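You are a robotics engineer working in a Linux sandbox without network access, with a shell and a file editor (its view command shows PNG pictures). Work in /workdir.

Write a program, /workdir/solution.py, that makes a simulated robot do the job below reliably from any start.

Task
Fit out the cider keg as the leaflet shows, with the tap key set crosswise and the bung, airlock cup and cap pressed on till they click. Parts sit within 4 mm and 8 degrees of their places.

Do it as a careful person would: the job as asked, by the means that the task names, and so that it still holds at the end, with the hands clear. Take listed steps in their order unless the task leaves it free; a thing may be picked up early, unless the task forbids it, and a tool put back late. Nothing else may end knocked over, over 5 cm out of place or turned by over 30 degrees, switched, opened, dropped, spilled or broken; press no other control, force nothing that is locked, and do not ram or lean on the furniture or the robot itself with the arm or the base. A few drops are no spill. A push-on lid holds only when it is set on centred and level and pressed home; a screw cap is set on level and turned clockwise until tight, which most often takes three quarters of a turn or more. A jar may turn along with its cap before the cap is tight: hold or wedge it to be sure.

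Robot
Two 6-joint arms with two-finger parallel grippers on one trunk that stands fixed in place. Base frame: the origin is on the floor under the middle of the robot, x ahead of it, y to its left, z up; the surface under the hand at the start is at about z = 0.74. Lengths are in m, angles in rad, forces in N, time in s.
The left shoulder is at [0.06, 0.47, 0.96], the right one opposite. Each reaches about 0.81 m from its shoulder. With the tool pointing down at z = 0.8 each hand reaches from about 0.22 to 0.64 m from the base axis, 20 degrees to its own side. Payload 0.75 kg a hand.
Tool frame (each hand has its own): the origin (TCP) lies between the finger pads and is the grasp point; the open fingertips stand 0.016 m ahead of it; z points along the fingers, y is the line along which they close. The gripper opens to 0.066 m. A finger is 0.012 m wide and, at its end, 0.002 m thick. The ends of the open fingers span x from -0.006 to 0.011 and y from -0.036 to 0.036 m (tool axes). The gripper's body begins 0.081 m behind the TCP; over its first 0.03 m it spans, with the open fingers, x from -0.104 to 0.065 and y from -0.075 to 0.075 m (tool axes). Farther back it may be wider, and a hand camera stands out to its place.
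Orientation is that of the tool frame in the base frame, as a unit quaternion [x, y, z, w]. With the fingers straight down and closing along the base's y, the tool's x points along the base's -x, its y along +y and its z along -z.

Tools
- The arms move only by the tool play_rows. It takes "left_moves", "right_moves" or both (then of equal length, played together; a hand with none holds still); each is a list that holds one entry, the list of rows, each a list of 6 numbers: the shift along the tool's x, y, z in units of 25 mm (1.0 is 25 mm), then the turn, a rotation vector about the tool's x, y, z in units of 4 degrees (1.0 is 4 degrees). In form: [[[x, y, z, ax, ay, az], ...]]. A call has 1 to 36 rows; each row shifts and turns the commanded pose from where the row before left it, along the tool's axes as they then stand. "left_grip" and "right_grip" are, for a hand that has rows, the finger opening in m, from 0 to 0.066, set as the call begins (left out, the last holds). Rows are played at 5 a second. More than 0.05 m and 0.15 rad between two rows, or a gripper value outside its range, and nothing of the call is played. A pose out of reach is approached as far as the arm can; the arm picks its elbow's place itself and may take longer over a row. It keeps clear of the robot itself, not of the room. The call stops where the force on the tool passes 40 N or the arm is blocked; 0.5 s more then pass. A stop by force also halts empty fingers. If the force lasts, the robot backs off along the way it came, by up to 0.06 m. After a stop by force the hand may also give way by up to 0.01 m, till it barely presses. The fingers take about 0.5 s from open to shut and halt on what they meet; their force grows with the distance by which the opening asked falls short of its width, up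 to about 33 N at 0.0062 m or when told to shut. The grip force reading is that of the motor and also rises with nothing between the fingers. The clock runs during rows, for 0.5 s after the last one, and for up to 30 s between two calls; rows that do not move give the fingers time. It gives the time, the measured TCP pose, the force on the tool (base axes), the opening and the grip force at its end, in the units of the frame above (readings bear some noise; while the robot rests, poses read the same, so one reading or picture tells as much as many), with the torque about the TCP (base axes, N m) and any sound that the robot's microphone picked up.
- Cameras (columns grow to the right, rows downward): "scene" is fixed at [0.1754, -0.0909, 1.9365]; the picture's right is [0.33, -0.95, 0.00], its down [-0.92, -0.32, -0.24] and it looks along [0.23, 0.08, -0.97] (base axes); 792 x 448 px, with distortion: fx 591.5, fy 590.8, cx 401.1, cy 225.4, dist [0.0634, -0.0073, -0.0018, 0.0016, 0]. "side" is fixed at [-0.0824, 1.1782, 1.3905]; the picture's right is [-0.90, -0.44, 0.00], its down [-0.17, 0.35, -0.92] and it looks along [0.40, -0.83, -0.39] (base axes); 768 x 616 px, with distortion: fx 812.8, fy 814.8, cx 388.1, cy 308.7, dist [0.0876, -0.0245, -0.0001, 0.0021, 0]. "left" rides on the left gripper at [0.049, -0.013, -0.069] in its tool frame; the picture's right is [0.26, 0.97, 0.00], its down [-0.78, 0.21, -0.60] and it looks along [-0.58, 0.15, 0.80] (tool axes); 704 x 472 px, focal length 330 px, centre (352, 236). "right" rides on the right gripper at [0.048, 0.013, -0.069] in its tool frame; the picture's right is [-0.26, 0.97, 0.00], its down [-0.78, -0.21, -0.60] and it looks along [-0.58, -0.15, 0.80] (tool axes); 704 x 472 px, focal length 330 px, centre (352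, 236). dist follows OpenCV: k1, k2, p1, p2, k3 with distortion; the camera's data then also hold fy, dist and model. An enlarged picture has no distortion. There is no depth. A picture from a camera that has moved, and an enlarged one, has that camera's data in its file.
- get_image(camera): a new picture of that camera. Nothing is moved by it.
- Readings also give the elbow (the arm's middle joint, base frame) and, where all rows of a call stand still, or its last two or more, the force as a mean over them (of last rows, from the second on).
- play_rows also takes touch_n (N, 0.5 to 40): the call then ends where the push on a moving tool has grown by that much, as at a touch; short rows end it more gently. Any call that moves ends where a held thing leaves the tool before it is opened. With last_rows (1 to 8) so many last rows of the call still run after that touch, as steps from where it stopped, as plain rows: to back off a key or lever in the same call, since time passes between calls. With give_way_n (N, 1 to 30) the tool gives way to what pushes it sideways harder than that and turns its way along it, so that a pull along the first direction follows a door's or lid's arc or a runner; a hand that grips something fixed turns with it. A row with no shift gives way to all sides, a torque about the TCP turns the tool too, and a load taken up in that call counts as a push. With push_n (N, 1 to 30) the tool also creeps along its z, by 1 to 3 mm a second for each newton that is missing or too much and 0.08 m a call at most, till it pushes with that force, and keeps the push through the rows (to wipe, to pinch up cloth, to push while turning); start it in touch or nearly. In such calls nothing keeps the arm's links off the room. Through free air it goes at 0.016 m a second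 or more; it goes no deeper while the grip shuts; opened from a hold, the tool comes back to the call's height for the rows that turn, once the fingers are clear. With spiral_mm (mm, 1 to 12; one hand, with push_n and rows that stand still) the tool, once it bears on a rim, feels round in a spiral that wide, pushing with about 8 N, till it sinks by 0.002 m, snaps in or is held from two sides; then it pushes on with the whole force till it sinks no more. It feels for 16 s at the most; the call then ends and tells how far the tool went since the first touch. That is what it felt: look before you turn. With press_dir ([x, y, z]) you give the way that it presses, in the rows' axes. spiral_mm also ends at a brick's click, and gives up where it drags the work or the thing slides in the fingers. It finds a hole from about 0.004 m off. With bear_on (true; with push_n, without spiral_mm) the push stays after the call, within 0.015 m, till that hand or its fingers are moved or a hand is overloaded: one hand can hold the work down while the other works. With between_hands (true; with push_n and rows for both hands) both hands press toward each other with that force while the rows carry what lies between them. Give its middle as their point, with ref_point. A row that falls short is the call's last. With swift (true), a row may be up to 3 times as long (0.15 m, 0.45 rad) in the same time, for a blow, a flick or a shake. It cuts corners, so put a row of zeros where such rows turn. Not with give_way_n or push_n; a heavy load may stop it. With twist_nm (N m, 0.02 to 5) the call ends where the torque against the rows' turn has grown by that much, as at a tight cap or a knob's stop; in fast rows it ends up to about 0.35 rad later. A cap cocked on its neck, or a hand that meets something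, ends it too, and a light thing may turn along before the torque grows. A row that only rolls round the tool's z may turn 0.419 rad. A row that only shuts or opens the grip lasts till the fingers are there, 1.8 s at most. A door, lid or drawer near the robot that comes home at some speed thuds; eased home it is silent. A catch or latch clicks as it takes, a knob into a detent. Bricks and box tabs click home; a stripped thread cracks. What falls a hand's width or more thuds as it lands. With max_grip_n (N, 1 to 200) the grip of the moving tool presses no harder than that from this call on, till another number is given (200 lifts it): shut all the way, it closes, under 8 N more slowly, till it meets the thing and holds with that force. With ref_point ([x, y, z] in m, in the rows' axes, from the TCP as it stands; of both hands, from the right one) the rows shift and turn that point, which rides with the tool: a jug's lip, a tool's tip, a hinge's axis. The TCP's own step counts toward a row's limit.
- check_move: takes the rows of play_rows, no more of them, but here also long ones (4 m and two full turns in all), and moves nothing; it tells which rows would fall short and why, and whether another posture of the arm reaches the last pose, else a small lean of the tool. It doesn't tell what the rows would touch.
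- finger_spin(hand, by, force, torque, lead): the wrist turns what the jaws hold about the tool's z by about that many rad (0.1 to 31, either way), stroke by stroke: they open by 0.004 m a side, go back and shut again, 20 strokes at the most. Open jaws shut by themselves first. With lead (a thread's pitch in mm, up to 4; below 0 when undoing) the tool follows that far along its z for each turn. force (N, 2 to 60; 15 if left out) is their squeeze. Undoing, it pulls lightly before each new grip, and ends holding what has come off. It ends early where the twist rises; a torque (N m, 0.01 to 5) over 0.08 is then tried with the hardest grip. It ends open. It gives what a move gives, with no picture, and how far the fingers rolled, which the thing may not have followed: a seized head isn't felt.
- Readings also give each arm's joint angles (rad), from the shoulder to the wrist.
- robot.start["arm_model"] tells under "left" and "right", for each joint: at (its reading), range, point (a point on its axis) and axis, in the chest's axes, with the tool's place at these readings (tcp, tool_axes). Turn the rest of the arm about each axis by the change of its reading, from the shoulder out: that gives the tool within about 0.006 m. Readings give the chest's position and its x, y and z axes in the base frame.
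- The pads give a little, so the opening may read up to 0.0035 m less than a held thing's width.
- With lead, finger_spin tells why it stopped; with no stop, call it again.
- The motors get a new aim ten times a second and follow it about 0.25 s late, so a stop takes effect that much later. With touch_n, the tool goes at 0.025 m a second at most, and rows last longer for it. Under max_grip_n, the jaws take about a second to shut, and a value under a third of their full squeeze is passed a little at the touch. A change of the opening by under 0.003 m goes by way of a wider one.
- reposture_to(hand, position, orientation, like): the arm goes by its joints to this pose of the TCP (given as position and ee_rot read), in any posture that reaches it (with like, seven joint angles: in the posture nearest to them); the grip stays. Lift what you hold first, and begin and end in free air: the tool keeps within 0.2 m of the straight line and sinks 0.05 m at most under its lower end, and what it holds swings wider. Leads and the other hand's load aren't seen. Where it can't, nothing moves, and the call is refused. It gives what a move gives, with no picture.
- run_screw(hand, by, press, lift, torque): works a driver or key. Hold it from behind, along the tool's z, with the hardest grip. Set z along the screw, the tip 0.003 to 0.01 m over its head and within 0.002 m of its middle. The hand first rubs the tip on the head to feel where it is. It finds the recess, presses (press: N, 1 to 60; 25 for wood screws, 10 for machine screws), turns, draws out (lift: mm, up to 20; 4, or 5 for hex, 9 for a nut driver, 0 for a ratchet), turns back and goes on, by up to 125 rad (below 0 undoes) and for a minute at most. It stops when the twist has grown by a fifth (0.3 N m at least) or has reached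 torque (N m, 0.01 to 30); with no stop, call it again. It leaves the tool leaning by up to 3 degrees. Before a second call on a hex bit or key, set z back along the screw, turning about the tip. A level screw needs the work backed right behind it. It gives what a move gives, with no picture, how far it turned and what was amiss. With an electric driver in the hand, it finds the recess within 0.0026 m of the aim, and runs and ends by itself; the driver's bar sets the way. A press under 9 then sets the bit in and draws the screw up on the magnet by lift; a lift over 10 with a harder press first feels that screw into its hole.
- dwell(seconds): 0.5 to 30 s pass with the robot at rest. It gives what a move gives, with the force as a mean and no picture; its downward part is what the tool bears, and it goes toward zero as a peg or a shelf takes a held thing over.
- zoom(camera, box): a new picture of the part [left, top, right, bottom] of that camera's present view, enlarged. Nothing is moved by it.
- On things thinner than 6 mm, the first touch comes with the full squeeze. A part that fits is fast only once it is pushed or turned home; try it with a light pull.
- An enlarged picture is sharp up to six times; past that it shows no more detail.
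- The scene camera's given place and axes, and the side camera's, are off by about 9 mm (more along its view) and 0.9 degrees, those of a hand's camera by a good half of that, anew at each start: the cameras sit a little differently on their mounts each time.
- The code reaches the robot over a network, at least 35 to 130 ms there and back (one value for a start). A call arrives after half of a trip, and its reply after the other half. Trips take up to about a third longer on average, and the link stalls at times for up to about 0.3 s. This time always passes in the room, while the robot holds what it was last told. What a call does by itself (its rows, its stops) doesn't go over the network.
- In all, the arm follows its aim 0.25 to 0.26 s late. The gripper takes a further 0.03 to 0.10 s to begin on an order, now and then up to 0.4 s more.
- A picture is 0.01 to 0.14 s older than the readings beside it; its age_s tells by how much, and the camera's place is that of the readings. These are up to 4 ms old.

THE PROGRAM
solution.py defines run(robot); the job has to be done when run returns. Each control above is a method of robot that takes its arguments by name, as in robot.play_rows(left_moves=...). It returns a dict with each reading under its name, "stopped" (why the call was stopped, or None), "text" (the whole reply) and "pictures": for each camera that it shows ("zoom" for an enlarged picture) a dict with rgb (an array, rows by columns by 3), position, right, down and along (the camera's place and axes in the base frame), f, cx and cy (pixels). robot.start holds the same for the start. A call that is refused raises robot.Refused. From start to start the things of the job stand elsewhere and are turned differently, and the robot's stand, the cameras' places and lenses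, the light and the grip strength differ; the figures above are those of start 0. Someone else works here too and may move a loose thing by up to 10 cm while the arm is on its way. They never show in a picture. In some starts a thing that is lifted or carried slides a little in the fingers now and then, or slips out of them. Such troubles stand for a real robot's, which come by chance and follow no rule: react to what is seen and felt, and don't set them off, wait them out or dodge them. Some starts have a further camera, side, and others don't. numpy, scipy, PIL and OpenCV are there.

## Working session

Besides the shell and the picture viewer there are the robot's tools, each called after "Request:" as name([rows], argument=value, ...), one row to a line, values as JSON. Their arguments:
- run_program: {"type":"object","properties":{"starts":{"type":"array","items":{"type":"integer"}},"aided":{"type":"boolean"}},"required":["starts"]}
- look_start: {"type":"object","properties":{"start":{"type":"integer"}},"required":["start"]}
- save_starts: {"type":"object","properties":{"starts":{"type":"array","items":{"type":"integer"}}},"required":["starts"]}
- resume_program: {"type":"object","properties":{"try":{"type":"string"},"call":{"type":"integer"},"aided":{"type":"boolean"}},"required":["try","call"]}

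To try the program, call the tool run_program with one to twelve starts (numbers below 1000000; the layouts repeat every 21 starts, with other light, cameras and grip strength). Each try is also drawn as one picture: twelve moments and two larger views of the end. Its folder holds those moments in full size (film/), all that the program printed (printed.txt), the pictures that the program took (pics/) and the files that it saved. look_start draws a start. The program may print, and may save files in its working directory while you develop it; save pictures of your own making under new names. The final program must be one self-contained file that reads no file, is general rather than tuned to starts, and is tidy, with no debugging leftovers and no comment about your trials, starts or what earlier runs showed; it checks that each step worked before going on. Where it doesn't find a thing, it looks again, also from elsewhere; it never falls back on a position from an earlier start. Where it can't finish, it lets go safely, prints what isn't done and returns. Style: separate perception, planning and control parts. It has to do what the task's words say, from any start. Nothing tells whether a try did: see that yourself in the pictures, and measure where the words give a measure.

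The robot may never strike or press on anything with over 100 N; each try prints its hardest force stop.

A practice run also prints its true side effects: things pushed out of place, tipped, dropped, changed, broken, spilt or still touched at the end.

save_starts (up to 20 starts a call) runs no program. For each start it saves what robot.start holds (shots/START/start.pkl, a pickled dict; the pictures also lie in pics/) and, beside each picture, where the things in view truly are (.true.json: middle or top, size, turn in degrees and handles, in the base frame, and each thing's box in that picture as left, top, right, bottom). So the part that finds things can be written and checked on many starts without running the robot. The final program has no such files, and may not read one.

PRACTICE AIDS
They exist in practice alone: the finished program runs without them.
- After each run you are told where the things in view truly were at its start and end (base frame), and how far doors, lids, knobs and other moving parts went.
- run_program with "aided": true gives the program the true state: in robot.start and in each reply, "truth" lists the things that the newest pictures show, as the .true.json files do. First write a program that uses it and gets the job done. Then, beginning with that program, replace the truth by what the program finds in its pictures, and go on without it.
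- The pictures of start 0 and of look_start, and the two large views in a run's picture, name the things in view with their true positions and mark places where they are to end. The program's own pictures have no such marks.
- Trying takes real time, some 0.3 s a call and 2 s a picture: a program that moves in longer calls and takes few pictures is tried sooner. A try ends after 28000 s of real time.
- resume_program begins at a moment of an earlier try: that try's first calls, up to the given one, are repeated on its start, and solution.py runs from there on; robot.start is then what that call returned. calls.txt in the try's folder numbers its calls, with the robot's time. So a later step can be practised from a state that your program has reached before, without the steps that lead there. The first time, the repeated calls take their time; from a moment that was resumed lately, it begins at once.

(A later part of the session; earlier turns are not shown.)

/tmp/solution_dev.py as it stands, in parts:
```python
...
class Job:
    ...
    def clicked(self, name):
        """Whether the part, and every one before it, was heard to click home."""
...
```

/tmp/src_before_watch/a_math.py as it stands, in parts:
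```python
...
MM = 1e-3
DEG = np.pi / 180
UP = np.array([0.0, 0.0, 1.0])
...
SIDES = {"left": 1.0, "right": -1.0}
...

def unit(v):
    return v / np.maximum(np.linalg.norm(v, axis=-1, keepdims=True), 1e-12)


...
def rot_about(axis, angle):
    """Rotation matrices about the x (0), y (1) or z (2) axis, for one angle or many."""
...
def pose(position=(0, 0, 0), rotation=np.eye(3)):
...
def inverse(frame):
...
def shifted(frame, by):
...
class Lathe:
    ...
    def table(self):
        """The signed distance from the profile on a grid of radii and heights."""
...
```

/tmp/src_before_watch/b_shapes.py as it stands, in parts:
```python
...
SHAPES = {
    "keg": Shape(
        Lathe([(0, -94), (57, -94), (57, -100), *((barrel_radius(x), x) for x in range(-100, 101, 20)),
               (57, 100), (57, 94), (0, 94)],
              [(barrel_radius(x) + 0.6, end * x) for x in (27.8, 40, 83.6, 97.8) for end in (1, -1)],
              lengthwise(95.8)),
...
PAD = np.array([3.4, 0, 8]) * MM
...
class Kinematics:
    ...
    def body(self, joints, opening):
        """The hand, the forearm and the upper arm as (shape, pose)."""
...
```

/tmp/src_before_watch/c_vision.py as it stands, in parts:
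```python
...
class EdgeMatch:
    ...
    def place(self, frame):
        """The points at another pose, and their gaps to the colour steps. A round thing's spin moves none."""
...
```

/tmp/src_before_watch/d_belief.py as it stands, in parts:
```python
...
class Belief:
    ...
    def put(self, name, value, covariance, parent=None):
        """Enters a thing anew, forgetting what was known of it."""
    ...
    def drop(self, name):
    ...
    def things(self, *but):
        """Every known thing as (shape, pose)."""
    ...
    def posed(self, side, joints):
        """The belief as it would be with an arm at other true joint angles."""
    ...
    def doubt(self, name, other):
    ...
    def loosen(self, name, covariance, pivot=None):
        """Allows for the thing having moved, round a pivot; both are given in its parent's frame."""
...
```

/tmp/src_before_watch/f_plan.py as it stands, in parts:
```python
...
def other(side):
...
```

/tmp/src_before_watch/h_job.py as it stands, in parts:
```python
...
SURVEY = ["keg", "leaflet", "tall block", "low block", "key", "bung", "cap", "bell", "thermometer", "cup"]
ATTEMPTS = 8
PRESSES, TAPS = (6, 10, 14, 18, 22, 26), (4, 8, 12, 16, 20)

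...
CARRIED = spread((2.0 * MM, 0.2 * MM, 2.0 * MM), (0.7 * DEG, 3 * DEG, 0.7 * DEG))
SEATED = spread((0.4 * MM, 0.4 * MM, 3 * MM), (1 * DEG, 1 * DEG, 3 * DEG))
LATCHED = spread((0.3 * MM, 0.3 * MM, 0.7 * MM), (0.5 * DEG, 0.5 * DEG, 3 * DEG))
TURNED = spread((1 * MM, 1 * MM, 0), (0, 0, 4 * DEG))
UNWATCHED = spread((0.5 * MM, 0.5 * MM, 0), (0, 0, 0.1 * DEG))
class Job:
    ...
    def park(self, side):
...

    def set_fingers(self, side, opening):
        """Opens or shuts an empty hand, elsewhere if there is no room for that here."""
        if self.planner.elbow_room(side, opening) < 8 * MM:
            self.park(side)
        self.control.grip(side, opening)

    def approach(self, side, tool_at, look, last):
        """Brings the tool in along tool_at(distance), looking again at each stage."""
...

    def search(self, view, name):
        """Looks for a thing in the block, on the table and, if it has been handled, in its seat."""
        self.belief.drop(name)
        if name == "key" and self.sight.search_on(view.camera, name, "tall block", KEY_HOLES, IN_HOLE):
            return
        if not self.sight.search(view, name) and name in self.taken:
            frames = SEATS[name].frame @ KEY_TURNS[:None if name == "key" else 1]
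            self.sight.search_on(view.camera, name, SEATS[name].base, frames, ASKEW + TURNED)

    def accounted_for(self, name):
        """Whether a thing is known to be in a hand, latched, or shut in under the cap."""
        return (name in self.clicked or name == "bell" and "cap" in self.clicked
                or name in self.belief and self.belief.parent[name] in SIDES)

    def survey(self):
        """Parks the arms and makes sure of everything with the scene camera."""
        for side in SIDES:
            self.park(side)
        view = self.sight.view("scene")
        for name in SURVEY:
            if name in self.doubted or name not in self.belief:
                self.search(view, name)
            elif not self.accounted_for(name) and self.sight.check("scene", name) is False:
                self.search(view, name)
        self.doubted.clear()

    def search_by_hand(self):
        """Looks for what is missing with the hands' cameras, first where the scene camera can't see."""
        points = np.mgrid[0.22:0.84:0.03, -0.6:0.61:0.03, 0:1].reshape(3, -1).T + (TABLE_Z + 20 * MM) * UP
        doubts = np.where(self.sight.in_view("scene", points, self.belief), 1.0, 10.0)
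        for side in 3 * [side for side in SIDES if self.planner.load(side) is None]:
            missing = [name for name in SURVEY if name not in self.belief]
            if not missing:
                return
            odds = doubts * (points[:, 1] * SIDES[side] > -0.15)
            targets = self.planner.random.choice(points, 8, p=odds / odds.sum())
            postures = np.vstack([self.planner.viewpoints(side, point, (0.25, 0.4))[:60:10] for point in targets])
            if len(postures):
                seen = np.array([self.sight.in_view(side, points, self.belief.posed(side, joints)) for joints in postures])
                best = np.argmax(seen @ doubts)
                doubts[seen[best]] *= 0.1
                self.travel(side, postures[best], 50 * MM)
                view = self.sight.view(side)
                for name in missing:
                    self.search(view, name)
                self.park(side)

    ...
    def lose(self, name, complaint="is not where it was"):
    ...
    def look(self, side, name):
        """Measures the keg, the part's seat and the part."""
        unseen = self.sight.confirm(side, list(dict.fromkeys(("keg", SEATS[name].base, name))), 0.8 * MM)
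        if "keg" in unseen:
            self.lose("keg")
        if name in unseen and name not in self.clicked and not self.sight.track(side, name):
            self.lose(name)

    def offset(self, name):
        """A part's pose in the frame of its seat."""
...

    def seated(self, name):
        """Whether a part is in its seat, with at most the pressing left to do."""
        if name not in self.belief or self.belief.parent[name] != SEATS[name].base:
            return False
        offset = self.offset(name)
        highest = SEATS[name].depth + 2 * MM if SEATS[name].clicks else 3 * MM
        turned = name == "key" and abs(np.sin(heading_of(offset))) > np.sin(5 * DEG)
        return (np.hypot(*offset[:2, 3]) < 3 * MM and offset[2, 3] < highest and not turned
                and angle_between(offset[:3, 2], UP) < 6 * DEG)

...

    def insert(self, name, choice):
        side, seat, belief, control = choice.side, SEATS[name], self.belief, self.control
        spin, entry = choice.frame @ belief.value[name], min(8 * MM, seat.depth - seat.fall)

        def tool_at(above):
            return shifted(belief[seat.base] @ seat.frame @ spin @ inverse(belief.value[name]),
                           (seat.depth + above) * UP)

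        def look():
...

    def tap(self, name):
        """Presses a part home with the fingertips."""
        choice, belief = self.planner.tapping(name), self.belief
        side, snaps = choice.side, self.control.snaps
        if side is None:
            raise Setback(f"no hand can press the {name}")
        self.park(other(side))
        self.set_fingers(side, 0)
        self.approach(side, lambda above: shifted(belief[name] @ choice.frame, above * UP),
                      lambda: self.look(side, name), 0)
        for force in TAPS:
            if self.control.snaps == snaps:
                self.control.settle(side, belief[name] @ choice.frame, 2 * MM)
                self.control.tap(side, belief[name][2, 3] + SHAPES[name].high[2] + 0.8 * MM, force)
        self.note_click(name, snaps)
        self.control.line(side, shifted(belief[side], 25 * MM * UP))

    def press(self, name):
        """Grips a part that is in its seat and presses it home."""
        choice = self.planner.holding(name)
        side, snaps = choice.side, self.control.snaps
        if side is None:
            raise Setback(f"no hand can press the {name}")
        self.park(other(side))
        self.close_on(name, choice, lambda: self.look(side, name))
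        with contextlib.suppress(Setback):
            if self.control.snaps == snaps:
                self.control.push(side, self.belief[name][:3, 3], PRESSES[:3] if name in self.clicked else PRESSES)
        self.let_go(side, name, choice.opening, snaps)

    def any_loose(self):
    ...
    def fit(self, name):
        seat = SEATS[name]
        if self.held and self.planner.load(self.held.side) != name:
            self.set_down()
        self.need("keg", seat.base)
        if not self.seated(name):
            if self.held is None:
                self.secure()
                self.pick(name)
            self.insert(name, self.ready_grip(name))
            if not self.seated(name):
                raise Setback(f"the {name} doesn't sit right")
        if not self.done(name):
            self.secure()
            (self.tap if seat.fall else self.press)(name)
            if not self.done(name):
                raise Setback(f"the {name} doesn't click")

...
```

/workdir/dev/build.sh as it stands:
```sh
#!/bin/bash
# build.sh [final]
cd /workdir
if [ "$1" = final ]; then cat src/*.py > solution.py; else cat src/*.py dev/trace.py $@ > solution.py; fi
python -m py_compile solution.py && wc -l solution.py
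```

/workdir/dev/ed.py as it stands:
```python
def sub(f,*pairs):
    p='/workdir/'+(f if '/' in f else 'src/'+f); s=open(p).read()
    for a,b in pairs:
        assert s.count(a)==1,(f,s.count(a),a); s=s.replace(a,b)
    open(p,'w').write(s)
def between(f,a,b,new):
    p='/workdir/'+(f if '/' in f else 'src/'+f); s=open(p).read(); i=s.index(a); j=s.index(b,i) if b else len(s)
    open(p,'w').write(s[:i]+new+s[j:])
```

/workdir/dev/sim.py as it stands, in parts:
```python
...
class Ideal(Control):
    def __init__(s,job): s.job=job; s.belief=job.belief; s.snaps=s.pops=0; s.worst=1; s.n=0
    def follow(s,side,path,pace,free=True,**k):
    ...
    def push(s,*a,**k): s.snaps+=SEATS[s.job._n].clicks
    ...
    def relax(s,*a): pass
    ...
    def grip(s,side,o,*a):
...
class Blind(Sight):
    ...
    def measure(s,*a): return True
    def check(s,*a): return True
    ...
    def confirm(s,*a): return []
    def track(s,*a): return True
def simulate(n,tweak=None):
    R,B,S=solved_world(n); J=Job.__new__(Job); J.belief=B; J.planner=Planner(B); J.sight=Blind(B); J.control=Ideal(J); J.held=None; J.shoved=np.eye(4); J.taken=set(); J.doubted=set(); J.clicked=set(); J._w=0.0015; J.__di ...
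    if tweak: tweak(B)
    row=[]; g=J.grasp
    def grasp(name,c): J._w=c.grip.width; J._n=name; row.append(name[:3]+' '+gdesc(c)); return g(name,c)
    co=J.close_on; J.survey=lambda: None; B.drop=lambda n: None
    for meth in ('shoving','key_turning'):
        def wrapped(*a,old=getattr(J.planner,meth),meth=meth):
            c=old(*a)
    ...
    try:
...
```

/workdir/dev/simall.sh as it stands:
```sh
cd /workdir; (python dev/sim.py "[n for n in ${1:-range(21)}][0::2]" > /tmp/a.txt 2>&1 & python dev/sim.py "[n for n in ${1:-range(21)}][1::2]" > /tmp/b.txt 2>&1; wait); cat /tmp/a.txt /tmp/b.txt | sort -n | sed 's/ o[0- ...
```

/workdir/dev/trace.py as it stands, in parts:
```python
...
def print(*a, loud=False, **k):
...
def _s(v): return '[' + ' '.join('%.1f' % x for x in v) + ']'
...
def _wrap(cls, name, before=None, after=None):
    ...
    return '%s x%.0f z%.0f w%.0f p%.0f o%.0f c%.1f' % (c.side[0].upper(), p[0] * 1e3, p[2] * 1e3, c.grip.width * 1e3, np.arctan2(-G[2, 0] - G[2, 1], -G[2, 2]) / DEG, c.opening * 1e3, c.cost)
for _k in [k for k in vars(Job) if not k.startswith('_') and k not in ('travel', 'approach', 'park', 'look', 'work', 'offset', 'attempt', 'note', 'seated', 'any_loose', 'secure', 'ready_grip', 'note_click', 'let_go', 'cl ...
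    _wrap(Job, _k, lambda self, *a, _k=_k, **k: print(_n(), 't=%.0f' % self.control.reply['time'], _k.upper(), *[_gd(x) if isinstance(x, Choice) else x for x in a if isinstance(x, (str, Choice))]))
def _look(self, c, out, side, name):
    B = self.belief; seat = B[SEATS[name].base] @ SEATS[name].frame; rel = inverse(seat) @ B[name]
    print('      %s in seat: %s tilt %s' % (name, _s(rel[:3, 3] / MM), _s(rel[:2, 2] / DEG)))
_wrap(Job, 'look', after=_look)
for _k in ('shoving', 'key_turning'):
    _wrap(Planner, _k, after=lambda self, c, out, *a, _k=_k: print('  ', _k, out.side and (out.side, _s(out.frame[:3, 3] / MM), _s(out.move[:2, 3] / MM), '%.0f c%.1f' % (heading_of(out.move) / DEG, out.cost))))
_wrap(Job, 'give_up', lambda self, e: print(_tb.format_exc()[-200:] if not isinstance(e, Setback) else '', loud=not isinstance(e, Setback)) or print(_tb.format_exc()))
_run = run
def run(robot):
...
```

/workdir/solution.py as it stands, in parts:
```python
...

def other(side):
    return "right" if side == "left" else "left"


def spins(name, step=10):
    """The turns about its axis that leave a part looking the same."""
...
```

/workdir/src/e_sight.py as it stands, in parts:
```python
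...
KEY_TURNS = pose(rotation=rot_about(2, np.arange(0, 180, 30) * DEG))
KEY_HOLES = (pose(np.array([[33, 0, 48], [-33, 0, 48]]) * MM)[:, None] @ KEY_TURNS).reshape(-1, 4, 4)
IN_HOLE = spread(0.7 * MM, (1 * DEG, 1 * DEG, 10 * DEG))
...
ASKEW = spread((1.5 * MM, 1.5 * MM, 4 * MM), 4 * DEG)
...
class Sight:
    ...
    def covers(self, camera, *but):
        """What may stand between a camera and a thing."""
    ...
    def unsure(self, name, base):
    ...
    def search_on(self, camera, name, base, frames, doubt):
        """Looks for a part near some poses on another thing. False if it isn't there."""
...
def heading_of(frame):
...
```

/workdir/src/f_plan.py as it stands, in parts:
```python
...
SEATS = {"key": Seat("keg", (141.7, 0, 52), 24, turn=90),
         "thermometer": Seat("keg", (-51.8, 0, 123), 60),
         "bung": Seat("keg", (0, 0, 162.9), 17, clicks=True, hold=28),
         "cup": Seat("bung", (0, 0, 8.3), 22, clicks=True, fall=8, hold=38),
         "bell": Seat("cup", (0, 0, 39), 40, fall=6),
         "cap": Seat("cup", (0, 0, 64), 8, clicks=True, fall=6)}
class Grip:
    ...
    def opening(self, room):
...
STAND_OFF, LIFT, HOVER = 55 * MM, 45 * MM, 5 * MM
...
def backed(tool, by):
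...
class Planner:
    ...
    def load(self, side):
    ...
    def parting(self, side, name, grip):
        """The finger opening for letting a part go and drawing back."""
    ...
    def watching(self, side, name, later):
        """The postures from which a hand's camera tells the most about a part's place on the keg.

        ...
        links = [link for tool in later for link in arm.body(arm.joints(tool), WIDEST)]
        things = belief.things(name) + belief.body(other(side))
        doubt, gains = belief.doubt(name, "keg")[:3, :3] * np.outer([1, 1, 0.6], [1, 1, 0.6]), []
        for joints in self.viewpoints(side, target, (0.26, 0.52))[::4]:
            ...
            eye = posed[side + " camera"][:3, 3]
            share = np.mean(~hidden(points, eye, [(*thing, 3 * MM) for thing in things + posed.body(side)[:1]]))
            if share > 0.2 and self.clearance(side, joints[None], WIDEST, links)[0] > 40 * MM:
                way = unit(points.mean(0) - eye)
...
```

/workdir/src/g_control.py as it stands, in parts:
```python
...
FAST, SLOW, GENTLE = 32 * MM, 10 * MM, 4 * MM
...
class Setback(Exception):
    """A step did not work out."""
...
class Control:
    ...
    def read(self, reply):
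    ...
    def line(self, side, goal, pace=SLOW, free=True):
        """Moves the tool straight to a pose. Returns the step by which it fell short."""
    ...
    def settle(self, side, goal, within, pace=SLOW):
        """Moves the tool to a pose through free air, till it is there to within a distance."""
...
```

```bash
cd /workdir; python - <<'E'
exec(open('/workdir/dev/ed.py').read())
sub('src/a_math.py',('''def unit(v):''','''def other(side):
    return "right" if side == "left" else "left"


def unit(v):'''))
between('src/h_job.py','    def search(self, view, name):','    def accounted_for','''    def watch(self, side, name, later=()):
        """Brings an empty hand to where its camera sees a part well. False if there is no such place."""
        for posture in self.planner.watching(side, name, later):
            path = self.planner.path(side, posture, self.belief.opening[side], 50 * MM)
            if path is not None:
                self.control.follow(side, path, FAST)
                return True
        return False

    def inspect(self, name):
        """Looks for a part in its seat, with a hand's camera if one gets there. False if it isn't there."""
        seat = SEATS[name]
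        if seat.base not in self.belief:
            return False
        self.belief.put(name, seat.frame, ASKEW, seat.base)
        camera = next((side for side in SIDES if self.planner.load(side) is None and self.watch(side, name)), "scene")
        self.sight.measure(self.sight.view(camera), "keg")
        turns = KEY_TURNS if name == "key" else KEY_TURNS[:1]
        found = self.sight.search_on(camera, name, seat.base, seat.frame @ turns, ASKEW + TURNED)
        self.park_both()
        return found

    def search(self, view, name):
        """Looks for a thing in the block and on the table. False if it isn't there."""
        self.belief.drop(name)
        return (name == "key" and self.sight.search_on(view.camera, name, "tall block", KEY_HOLES, IN_HOLE)
                or self.sight.search(view, name))

    def find(self, view, name):
        """Looks for a thing anew; for a part that has been handled, also in its seat."""
        if self.on_seat(name):
            return self.inspect(name) or self.search(view, name)
        return self.search(view, name) or name in self.taken and self.inspect(name)

''')
between('src/h_job.py','    def survey(self):','    def search_by_hand','''    def missing(self):
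        return [name for name in SURVEY if name not in self.belief.value]

    def survey(self):
        """Parks the arms and makes sure of everything with the scene camera."""
        self.park_both()
        view = self.sight.view("scene")
        for name in SURVEY:
            if name in self.doubted or name in self.missing():
                self.find(view, name)
            elif name in self.belief and not self.accounted_for(name) and self.sight.check("scene", name) is False:
                self.find(view, name)
        self.doubted.clear()

''')
sub('src/h_job.py',
('''            missing = [name for name in SURVEY if name not in self.belief]
            if not missing:
''','''            if not self.missing():
'''),
('''                for name in missing:
''','''                for name in self.missing():
'''),
('''    def set_fingers(''','''    def park_both(self):
        for side in SIDES:
            self.park(side)

    def set_fingers('''),
('''                for side in SIDES:
                    self.park(side)
                break
''','''                self.park_both()
                break
'''),
('''        """Measures the keg, the part's seat and the part."""
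        unseen = self.sight.confirm(side, list(dict.fromkeys(("keg", SEATS[name].base, name))), 0.8 * MM)
''','''        """Measures the keg, the part's seat and the part."""
        if self.planner.load(side) == name:
            self.belief.loosen(name, CARRIED, PAD)
        unseen = self.sight.confirm(side, list(dict.fromkeys(("keg", SEATS[name].base, name))))
'''),
('''    def seated(self, name):
        """Whether a part is in its seat, with at most the pressing left to do."""
        if name not in self.belief or self.belief.parent[name] != SEATS[name].base:
''','''    def on_seat(self, name):
        return name in SEATS and name in self.belief and self.belief.parent[name] == SEATS[name].base

    def seated(self, name):
        """Whether a part is in its seat, with at most the pressing left to do."""
        if not self.on_seat(name):
'''),
("np.sin(5 * DEG)","np.sin(5.5 * DEG)"),
('''                raise Setback(f"the {name} doesn't click")''','''                self.lose(name, "doesn't click")'''),
)
between('src/h_job.py','    def insert(self, name, choice):','    def tap(self','''    def line_up(self, side, name, tool_at):
        """Brings a part just over its seat, with the other hand's camera watching."""
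        last = tool_at(SEATS[name].fall - SEATS[name].depth)
        self.park(other(side))
        self.belief.loosen("keg", UNWATCHED)
        self.approach(side, tool_at, lambda: self.look(side, name), 15 * MM)
        for again in (False, True):
            if not again or self.sight.unsure(name, "keg"):
                if self.watch(other(side), name, (last, backed(last, STAND_OFF))):
                    self.look(side, name)
        self.control.settle(side, tool_at(4 * MM), 1 * MM)

    def check_depth(self, side, name, highest):
        self.look(side, name)
        if self.offset(name)[2, 3] > highest:
            raise Setback(f"the {name} doesn't go in")

    def insert(self, name, choice):
        side, seat, belief, control = choice.side, SEATS[name], self.belief, self.control
        spin, way = choice.frame @ belief.value[name], seat.depth - seat.fall

        def tool_at(above):
            return shifted(belief[seat.base] @ seat.frame @ spin @ inverse(belief.value[name]),
                           (seat.depth + above) * UP)

        self.line_up(side, name, tool_at)
        snaps, thuds = control.snaps, control.thuds
        control.line(side, tool_at(-min(ENTRY, way)), GENTLE, free=False)
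        if way > ENTRY and control.snaps == snaps:
            self.check_depth(side, name, seat.depth - 2 * MM)
            with contextlib.suppress(Setback):
                control.line(side, tool_at(-way), GENTLE, free=False)
                if not seat.fall and control.snaps == snaps:
                    control.push(side, belief[name][:3, 3], PRESSES if seat.clicks else PRESSES[:1])
        if not seat.fall:
            control.relax(side)
        if way > ENTRY and control.snaps == snaps:
            self.check_depth(side, name, max(0.7 * seat.depth, seat.fall + 6 * MM))
        self.held, opening = None, self.planner.parting(side, name, self.held.grip)
        self.take_as_seated(name, SEATED)
        self.let_go(side, name, opening, snaps)
        if control.thuds > thuds:
            belief.drop(name)
            raise Setback(f"the {name} has fallen")
        self.look(side, name)

    def let_go(self, side, name, opening, snaps):
        self.control.grip(side, opening)
        self.note_click(name, snaps)
        self.control.line(side, backed(self.belief[side], STAND_OFF))

    def take_as_seated(self, name, doubt):
        turn = pose(rotation=rot_about(2, heading_of(self.offset(name))))
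        self.belief.put(name, SEATS[name].frame @ turn, doubt, SEATS[name].base)

    def note_click(self, name, snaps):
        """Credits the part with a catch that was heard since the count of snaps stood so."""
        heard = self.control.snaps > snaps or self.control.snaps - self.control.pops > len(self.clicked)
        if heard and SEATS[name].clicks and name not in self.clicked:
            self.clicked.add(name)
            self.take_as_seated(name, LATCHED)

''')
sub('src/h_job.py',
('''PRESSES[:3] if name in self.clicked else PRESSES)
        self.let_go(''','''PRESSES[:3] if name in self.clicked else PRESSES)
        self.control.relax(side)
        self.let_go('''),
("ATTEMPTS = 8\n","ATTEMPTS, ENTRY = 8, 8 * MM\n"))
sub('dev/trace.py',("'bring_in_reach')]","'bring_in_reach', 'park_both', 'missing', 'on_seat', 'find', 'take_as_seated', 'check_depth', 'line_up')]"),
("_wrap(Job, 'look', after=_look)","""_wrap(Job, 'look', after=_look)
def _watch(self, c, out, side, name, *a):
    B = self.belief; w = B[side + ' camera'][:3, 3] - B[name][:3, 3]
    print('      watch', out, 'dist %.0f el %.0f az %.0f' % (np.linalg.norm(w) / MM, np.arcsin(unit(w)[2]) / DEG, np.arctan2(w[1], w[0]) / DEG))
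_wrap(Job, 'watch', after=_watch)"""),
("""_s(rel[:2, 2] / DEG)))""","""_s(rel[:2, 2] / DEG)), 'sd', _s(np.sqrt(np.diag(B.doubt(name, 'keg'))[:3]) / MM))"""))
sub('dev/sim.py',("s.snaps=s.pops=0","s.snaps=s.pops=s.thuds=0"),("    def track(s,*a): return True\n","    def track(s,*a): return True\n    def unsure(s,*a): return False\n"),
("    co=J.close_on;","""    w=J.watch
    def watch(side,name,*a):
        t=time.time(); out=w(side,name,*a); v=B[side+' camera'][:3,3]-B[name][:3,3]
        row.append('W%d d%.0f e%.0f %.0fs'%(out,np.linalg.norm(v)*1e3,np.arcsin(unit(v)[2])/DEG,time.time()-t)); return out
    J.watch=watch
    co=J.close_on;"""))
E
dev/build.sh; cat dev/simall.sh; timeout 500 python dev/sim.py "[0,1]"
```

```text
2344 solution.py
cd /workdir; (python dev/sim.py "[n for n in ${1:-range(21)}][0::2]" > /tmp/a.txt 2>&1 & python dev/sim.py "[n for n in ${1:-range(21)}][1::2]" > /tmp/b.txt 2>&1; wait); cat /tmp/a.txt /tmp/b.txt | sort -n | sed 's/ o[0-9]* / /g; s/ x0 / /g' | cut -c1-${2:-330}
0 10s key L x0 z40 w44 p15 o66 c1.1 | W1 d368 e39 0s | the L x0 z25 w6 p155 o28 c9.0 | the R x0 z70 w40 p60 o62 c1.9 | W1 d316 e56 0s | bun L x0 z30 w36 p30 o58 c0.5 | W1 d337 e30 0s | cup R x0 z58 w36 p50 o58 c0.8 | W1 d265 e43 0s | bel R x0 z41 w22 p55 o44 c1.3 | W1 d280 e52 0s | cap R x0 z17 w42 p50 o64 c1.1 | W1 d331 e47 0s
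1 12s KEY_TURNING l [0. 0.] 45 c4.8 | key L x-15 z40 w12 p40 o34 c4.2 | W1 d337 e67 0s | the L x0 z70 w40 p40 o62 c0.9 | W1 d325 e25 0s | bun L x0 z30 w36 p30 o58 c0.6 | W1 d292 e36 0s | cup L x0 z58 w36 p40 o58 c5.4 | W1 d318 e31 0s | bel R x0 z41 w22 p40 o44 c0.7 | W1 d325 e50 0s | cap R x0 z17 w42 p40 o64 c0.7 | W1 d331 e50 0s
```

```bash
cd /workdir; python - <<'E'
exec(open('/workdir/dev/ed.py').read())
sub('src/f_plan.py',
("""        things = belief.things(name) + belief.body(other(side))
        doubt""","""        covers = [(*thing, 3 * MM) for thing in belief.things(name) + belief.body(other(side))]
        covers.append((SHAPES[name], belief[name], -0.5 * MM))
        doubt"""),
("[(*thing, 3 * MM) for thing in things + posed.body(side)[:1]]","[*covers, (*posed.body(side)[0], 3 * MM)]"),
("share > 0.2 and","share > 0.15 and"))
E
dev/build.sh; dev/simall.sh "range(21)" 520 | sed 's/ c[0-9.]* / /g; s/ z[0-9]* w[0-9]* / /g; s/ 0s / /g; s/ | W/ W/g' | cut -c1-260
```

```text
2345 solution.pybash: dev/simall.sh: Permission denied
```

```bash
cd /workdir; bash dev/simall.sh "range(21)" 720 | sed 's/ c[0-9.]* / /g; s/ z[0-9]* w[0-9]* / /g; s/ 0s / /g; s/ | W/ W/g; s/W1 d[0-9]* //g' | cut -c1-260
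```

```text
0 11s key L p15 e39 | the L p155 | the R p60 e55 | bun L p30 e30 | cup R p50 e43 | bel R p55 e46 | cap R p50 e47 0s
1 13s KEY_TURNING l [0. 0.] 45 | key L x-15 p40 e67 | the L p40 e25 | bun L p30 e36 | cup L p40 e31 | bel R p40 e50 | cap R p40 e50 0s
2 7s key L x-15 p40 e55 | the L p180 | the R p30 e25 | bun R p40 e34 | cup R p30 e28 | bel R p30 e8 | cap R p30 e37 0s
3 11s key L p15 e54 | the L p145 | the R p30 e42 | bun L p30 e45 | cup R p30 e46 | bel R p30 e33 | cap R p30 e33 0s
4 14s key L x-15 p40 | key R x-15 p60 e43 | the L p180 | the R p40 e38 | bun L p30 e40 | cup R p30 e45 | bel R p40 e24 | cap R p30 e29 0s
5 9s KEY_TURNING l [0. 0.] 25 | key L x-15 p45 e61 | the L p180 | the R p30 e34 | bun L p30 e48 | cup R p30 e45 | bel L p30 e44 | cap R p30 e46 0s
6 10s KEY_TURNING l [0. 0.] -70 | key L x-15 p60 e63 | the L p180 | the R p30 e38 | bun L p30 e50 | cup R p30 e36 | bel R p40 e37 | cap R p30 e39 0s
7 8s key L p15 e56 | the L p-155 | the R p30 e51 | bun L p30 e47 | cup L p30 e52 | bel L p40 e32 | cap R p30 e41 0s
8 8s key L x15 p-30 | key R x-15 p40 e17 | the L p155 | the R p45 e44 | bun L p40 e35 | cup R p40 e46 | bel R p45 e31 | cap R p40 e23 0s
9 12s SHOVING l [  0. -48.] 23 | key L x-15 p50 e32 | the L p155 | the R p50 e52 | bun L p30 e16 | cup L p30 e19 | bel R p70 e33 | cap R p15 | cap L p90 e3 0s
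10 7s KEY_TURNING l [0. 0.] -25 | key L p50 e61 | the L p180 | the R p40 e29 | bun R p40 e12 | cup R p30 e12 | bel R p30 e27 | cap R p30 e16 0s
11 10s SHOVING l [  0. -39.] -13 | key L x-15 p40 | key R x-15 p60 e37 | the L p180 | the R p40 e48 | bun L p40 e38 | cup R p40 e33 | bel R p40 e34 | cap R p40 e42 0s
12 6s key L p30 e49 | the L p180 | the R p45 e20 | bun L p50 e39 | cup R p40 e33 | bel R p45 e4 | cap R p40 e3 0s
13 8s key L x-15 p45 | key R x-15 p60 e49 | the L p180 | the R p60 e13 | bun R p45 e36 | cup R p50 e39 | bel R p50 e22 | cap R p50 e35 0s
14 7s key L p-0 e42 | the L p70 e31 | bun L p30 e18 | cup L p30 e30 | bel L p45 e3 | cap R p55 e41 0s
15 8s KEY_TURNING l [0. 0.] 25 | key L x-15 p40 | key R x-15 p60 e12 | the L p180 | the R p45 e30 | bun L p50 e40 | cup R p40 e16 | bel R p45 e11 | cap R p40 e11 0s
16 8s KEY_TURNING l [0. 0.] -25 | key L x-15 p50 e44 | the L p180 | the R p30 e33 | bun L p40 e43 | cup R p30 e33 | bel R p30 e26 | cap R p30 e18 0s
17 8s KEY_TURNING l [0. 0.] -70 | key L x-15 p40 | key R x-15 p60 e47 | the L p180 | the R p50 e13 | bun R p40 e39 | cup R p45 e43 | bel R p45 e22 | cap R p45 e32 0s
18 6s key L x-15 p40 e38 | the L p30 e39 | bun L p40 e34 | cup R p40 e37 | bel R p40 e36 | cap R p40 e43 0s
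19 13s SHOVING l [  0. -48.] 23 | key L x-15 p50 e42 | the L p-145 | the R p30 e40 | bun L p30 e41 | cup R p40 e33 | bel R p40 e24 | cap R p30 e32 0s
20 8s key L p15 e60 | the L p180 | the R p30 e29 | bun L p30 e47 | cup L p30 e44 | bel R p30 e43 | cap R p40 e34 0s
```

Request:
run_program(starts=[43])

```text
start 43: the program ran to its end; ended at 625 s after 447 calls; force stops 0; side effects: none; picture: runs/042_start43/film.png
truly, at the start (base frame, m): oak keg middle [0.389, 0.052, 0.831], turned -133.0 degrees; tap key middle [0.619, 0.217, 0.811], turned -115.0 degrees; dial thermometer middle [0.656, 0.155, 0.778], turned 153.0 degrees; airlock bell middle [0.573, -0.348, 0.763], turned 146.0 degrees; bored bung middle [0.393, 0.358, 0.755], turned 50.0 degrees; airlock cup middle [0.626, 0.025, 0.779], turned -132.0 degrees; airlock cap middle [0.457, -0.339, 0.753], turned -56.0 degrees; low fitting block middle [0.54, -0.2, 0.754], turned -90.0 degrees
truly, at the end (base frame, m): oak keg middle [0.389, 0.052, 0.831], turned -133.0 degrees; tap key middle [0.311, -0.031, 0.815], turned -43.0 degrees; dial thermometer middle [0.443, 0.11, 0.901], turned -53.0 degrees; airlock bell middle [0.407, 0.072, 0.973], turned -107.0 degrees; bored bung middle [0.407, 0.072, 0.918], turned 154.0 degrees; airlock cup middle [0.407, 0.072, 0.951], turned -87.0 degrees; airlock cap middle [0.408, 0.072, 0.99], turned -111.0 degrees
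#268 Setback: the cup doesn't go in
real 539 s cpu 42 s calls 447 pics 223
```

```bash
cd /workdir; cat > dev/ins.sh <<'E'
#!/bin/bash
# ins.sh RUN part [n]: trace of an insertion from the watcher on
awk -v p="INSERT $2" -v k=${3:-1} '$0~p{c++; on=(c==k)} on&&/WATCH/{w=1} on&&w{print} on&&w&&/SURVEY|TAP|GET_CLEAR|PRESS/{exit}' /workdir/runs/$1/log.txt | grep -v " n[0-9] " | cut -c1-${4:-118}
E
chmod +x dev/*.sh; dev/ins.sh 042_start43 thermometer; dev/ins.sh 042_start43 cup
```

```text
#163 t=277 WATCH left thermometer
   #164 move l 420mm short[-1.7 0.1 0.7][-0.5 0.2 -0.2] F[-7.9 3.9 -6.4]
      watch True dist 305 el 47 az 109
   #165 see r/thermometer 0.71 n75 d[0.1 0.2 -0.1][0.1 -0.0 0.0] sd[3.0 3.0 2.0]
   #166 see l/keg 0.85 n188 d[-0.6 1.4 0.1][-0.1 0.1 0.2] sd[1.4 1.3 1.1]
   #166 see l/thermometer 0.80 n37 d[3.7 0.3 -0.4][0.2 -0.6 -0.0] sd[1.2 1.2 1.2]
   #167 see s/keg 0.89 n60 d[0.3 -0.1 0.2][0.0 0.1 -0.0] sd[0.5 0.5 0.6]
      thermometer in seat: [-2.1 3.0 75.3] tilt [0.7 -0.4] sd [0.6 0.9 0.8]
#167 t=282 WATCH left thermometer
   #168 move l 175mm short[0.0 -0.5 1.1][0.0 -0.5 0.2] F[2.5 -5.7 1.3]
      watch True dist 386 el 33 az 158
   #169 see r/thermometer 0.72 n75 d[-0.8 -0.5 0.1][-0.2 0.3 0.0] sd[3.0 3.0 2.0]
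   #170 see l/keg 0.90 n216 d[-1.8 -0.3 -0.7][0.0 -0.1 -0.1] sd[1.0 1.1 1.0]
   #170 see l/thermometer 0.75 n23 d[0.7 1.9 0.7][0.4 -0.3 0.1] sd[0.9 1.1 1.0]
   #171 see s/keg 0.90 n60 d[0.4 -0.1 0.1][0.1 0.1 -0.0] sd[0.5 0.5 0.6]
      thermometer in seat: [-2.6 2.2 77.5] tilt [0.8 -0.2] sd [0.8 0.6 0.7]
   #172 move r 14mm short[1.2 -1.0 -1.3][-0.4 -0.0 -0.2] F[5.9 10.5 2.7]
   #173 move r 2mm short[0.3 0.3 0.3][0.3 -0.0 0.1] F[-8.5 -15.8 -4.5]
   #174 move r 12mm short[-0.6 0.2 1.7][0.0 0.1 0.4] F[2.0 4.8 3.5]
   #175 see r/keg 0.96 n37 d[0.3 -0.6 -0.3][-0.0 -0.0 -0.0] sd[0.9 1.0 0.8]
   #175 see r/thermometer 0.74 n76 d[-0.8 -0.5 0.0][-0.3 0.7 0.0] sd[3.0 3.0 2.0]
   #176 see l/keg 0.90 n212 d[-0.6 -0.0 -0.0][0.0 -0.2 -0.0] sd[0.6 0.6 0.6]
   #176 see l/thermometer 0.60 n17 d[0.3 0.4 -0.0][0.1 -0.1 0.0] sd[0.8 0.7 0.7]
      thermometer in seat: [-0.0 0.8 50.6] tilt [-0.6 0.1] sd [0.6 0.5 0.5]
   #177 move r 51mm short[-1.1 -0.2 -1.7][0.2 0.0 0.1] F[-0.1 1.1 4.4]
     #178 push[3.3 -4.8 -15.1] F[-2.3 -5.5 9.5] lead[0.0 43.5 11.8 11.8 15.4 -6.5]
   #178 push r push moved[-0.4 -0.3 -2.3][0.1 0.4 -0.3] F[-2.3 -5.5 9.5] lead[0.0 43.5 11.8 11.8 15.4 -6.5]
   #179 push r relax moved[0.2 -0.1 0.1][-0.1 -0.1 0.0] F[-1.8 -3.9 -2.0] lead[0.0 0.0 0.0 2.0 0.0 0.0]
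   #180 see r/keg 0.95 n501 d[0.6 -0.5 -0.4][0.0 0.0 -0.0] sd[0.7 0.7 0.6]
   #180 see r/thermometer 0.70 n58 d[-0.7 -0.5 0.1][-0.3 0.4 0.0] sd[3.0 3.0 2.0]
   #181 see l/keg 0.91 n141 d[-0.6 0.2 0.0][0.0 -0.2 -0.0] sd[0.5 0.5 0.5]
      thermometer in seat: [0.6 0.4 0.2] tilt [-0.8 0.1] sd [0.7 0.5 0.4]
   #182 grip r 62 -> 62.4 F0
   #183 move r 55mm short[-0.4 -0.6 0.1][-0.2 0.2 0.2] F[7.6 13.4 -1.1]
   #184 see r/keg 0.91 n116 d[0.2 0.2 0.1][0.0 -0.0 0.1] sd[0.7 0.6 0.5]
   #184 see r/thermometer 0.68 n69 d[0.7 0.5 -0.6][0.2 -0.1 0.0] sd[0.7 0.6 3.0]
   #185 see l/keg 0.91 n191 d[-0.4 0.1 -0.1][0.0 -0.2 -0.0] sd[0.5 0.5 0.5]
   #185 see l/thermometer 0.78 n43 d[0.1 -0.3 -0.1][-0.1 0.0 -0.0] sd[0.6 0.6 0.7]
      thermometer in seat: [-0.2 0.1 -0.5] tilt [0.1 0.0] sd [0.4 0.3 0.4]
#185 t=302 SURVEY
#261 t=398 WATCH left cup
   #262 move l 470mm short[-0.8 -2.7 -2.1][-0.1 -0.0 -0.4] F[-9.6 5.3 -8.1]
      watch True dist 292 el 49 az 89
   #263 see r/cup 0.66 n143 d[0.0 -0.0 -0.0][0.0 -0.0 -0.0] sd[0.8 3.6 2.0]
   #264 see l/keg 0.83 n138 d[-0.2 -0.0 0.8][-0.2 0.0 0.1] sd[1.1 1.1 0.8]
   #264 see l/bung 0.88 n105 d[-0.3 -0.0 0.0][-0.0 -0.1 -0.0] sd[0.6 0.6 0.7]
   #264 see l/cup 0.70 n122 d[-0.9 0.7 0.7][0.3 -0.2 0.0] sd[0.8 0.8 1.0]
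      cup in seat: [-0.6 0.5 35.4] tilt [-0.0 0.1] sd [0.4 0.5 0.6]
   #265 move r 9mm short[0.7 0.1 0.5][-0.0 -0.3 -0.2] F[2.4 1.4 3.2]
   #266 move r 11mm short[0.4 -1.1 -6.2][-0.8 -0.1 -0.1] F[3.0 1.5 6.2]
   #267 see r/keg 0.64 n30 d[-0.6 -1.1 -1.6][-0.1 0.3 0.0] sd[0.7 0.8 0.7]
   #267 see r/cup 0.64 n140 d[0.1 -0.9 0.1][-0.8 -0.1 -0.0] sd[0.8 3.6 2.0]
   #268 see l/keg 0.82 n131 d[0.1 0.2 0.3][-0.1 0.1 0.1] sd[0.6 0.6 0.5]
   #268 see l/bung 0.68 n105 d[-0.0 0.0 -0.1][0.0 -0.1 -0.0] sd[0.5 0.5 0.6]
   #268 see l/cup 0.71 n114 d[-0.1 0.3 -0.2][0.0 -0.1 0.1] sd[0.6 0.7 0.6]
      cup in seat: [1.6 0.6 20.2] tilt [0.3 0.2] sd [0.4 0.4 0.4]
Setback: the cup doesn't go in
#268 SETBACK the cup doesn't go in
#268 t=407 GET_CLEAR
```

```bash
cd /workdir; python - <<'E'
exec(open('/workdir/dev/ed.py').read())
between('src/h_job.py','''        self.control.settle(side, tool_at(4 * MM), 1 * MM)

    def check_depth''','''        self.held, opening = None''','''
    def sunk(self, side, name, depth):
        """Whether the part in a hand is seen to be so far into its seat."""
        self.look(side, name)
        return self.offset(name)[2, 3] < SEATS[name].depth - depth

    def enter(self, side, name, tool_at):
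        """Lowers a part's end into the mouth of its seat, and tries again if it stops on the rim."""
        way = SEATS[name].depth - SEATS[name].fall
        for _ in range(3):
            self.control.settle(side, tool_at(4 * MM), 1 * MM)
            self.control.line(side, tool_at(-min(ENTRY, way)), GENTLE, free=False)
            if way < ENTRY or self.sunk(side, name, 2 * MM):
                return
            self.control.line(side, tool_at(14 * MM), free=False)
            self.look(side, name)
        raise Setback(f"the {name} doesn't go in")

    def insert(self, name, choice):
        side, seat, belief, control = choice.side, SEATS[name], self.belief, self.control
        spin, way = choice.frame @ belief.value[name], seat.depth - seat.fall

        def tool_at(above):
            return shifted(belief[seat.base] @ seat.frame @ spin @ inverse(belief.value[name]),
                           (seat.depth + above) * UP)

        self.line_up(side, name, tool_at)
        snaps, thuds = control.snaps, control.thuds
        self.enter(side, name, tool_at)
        with contextlib.suppress(Setback):
            if way > ENTRY and control.snaps == snaps:
                control.line(side, tool_at(-way), GENTLE, free=False)
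            if not seat.fall and control.snaps == snaps:
                control.push(side, belief[name][:3, 3], PRESSES if seat.clicks else PRESSES[:1])
        if not seat.fall:
            control.relax(side)
        if way > ENTRY and control.snaps == snaps and not self.sunk(side, name, 0.3 * seat.depth):
            raise Setback(f"the {name} is stuck")
''')
sub('dev/trace.py',("'check_depth', ","'sunk', "))
E
dev/build.sh; grep -n "def line_up" -A52 src/h_job.py | head -30
```

```text
2355 solution.py
314:    def line_up(self, side, name, tool_at):
315-        """Brings a part just over its seat, with the other hand's camera watching."""
316-        last = tool_at(SEATS[name].fall - SEATS[name].depth)
317-        self.park(other(side))
318-        self.belief.loosen("keg", UNWATCHED)
319-        self.approach(side, tool_at, lambda: self.look(side, name), 15 * MM)
320-        for again in (False, True):
321-            if not again or self.sight.unsure(name, "keg"):
322-                if self.watch(other(side), name, (last, backed(last, STAND_OFF))):
323-                    self.look(side, name)
324-
325-    def sunk(self, side, name, depth):
326-        """Whether the part in a hand is seen to be so far into its seat."""
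327-        self.look(side, name)
328-        return self.offset(name)[2, 3] < SEATS[name].depth - depth
329-
330-    def enter(self, side, name, tool_at):
331-        """Lowers a part's end into the mouth of its seat, and tries again if it stops on the rim."""
332-        way = SEATS[name].depth - SEATS[name].fall
333-        for _ in range(3):
334-            self.control.settle(side, tool_at(4 * MM), 1 * MM)
335-            self.control.line(side, tool_at(-min(ENTRY, way)), GENTLE, free=False)
336-            if way < ENTRY or self.sunk(side, name, 2 * MM):
337-                return
338-            self.control.line(side, tool_at(14 * MM), free=False)
339-            self.look(side, name)
340-        raise Setback(f"the {name} doesn't go in")
341-
342-    def insert(self, name, choice):
343-        side, seat, belief, control = choice.side, SEATS[name], self.belief, self.control
```

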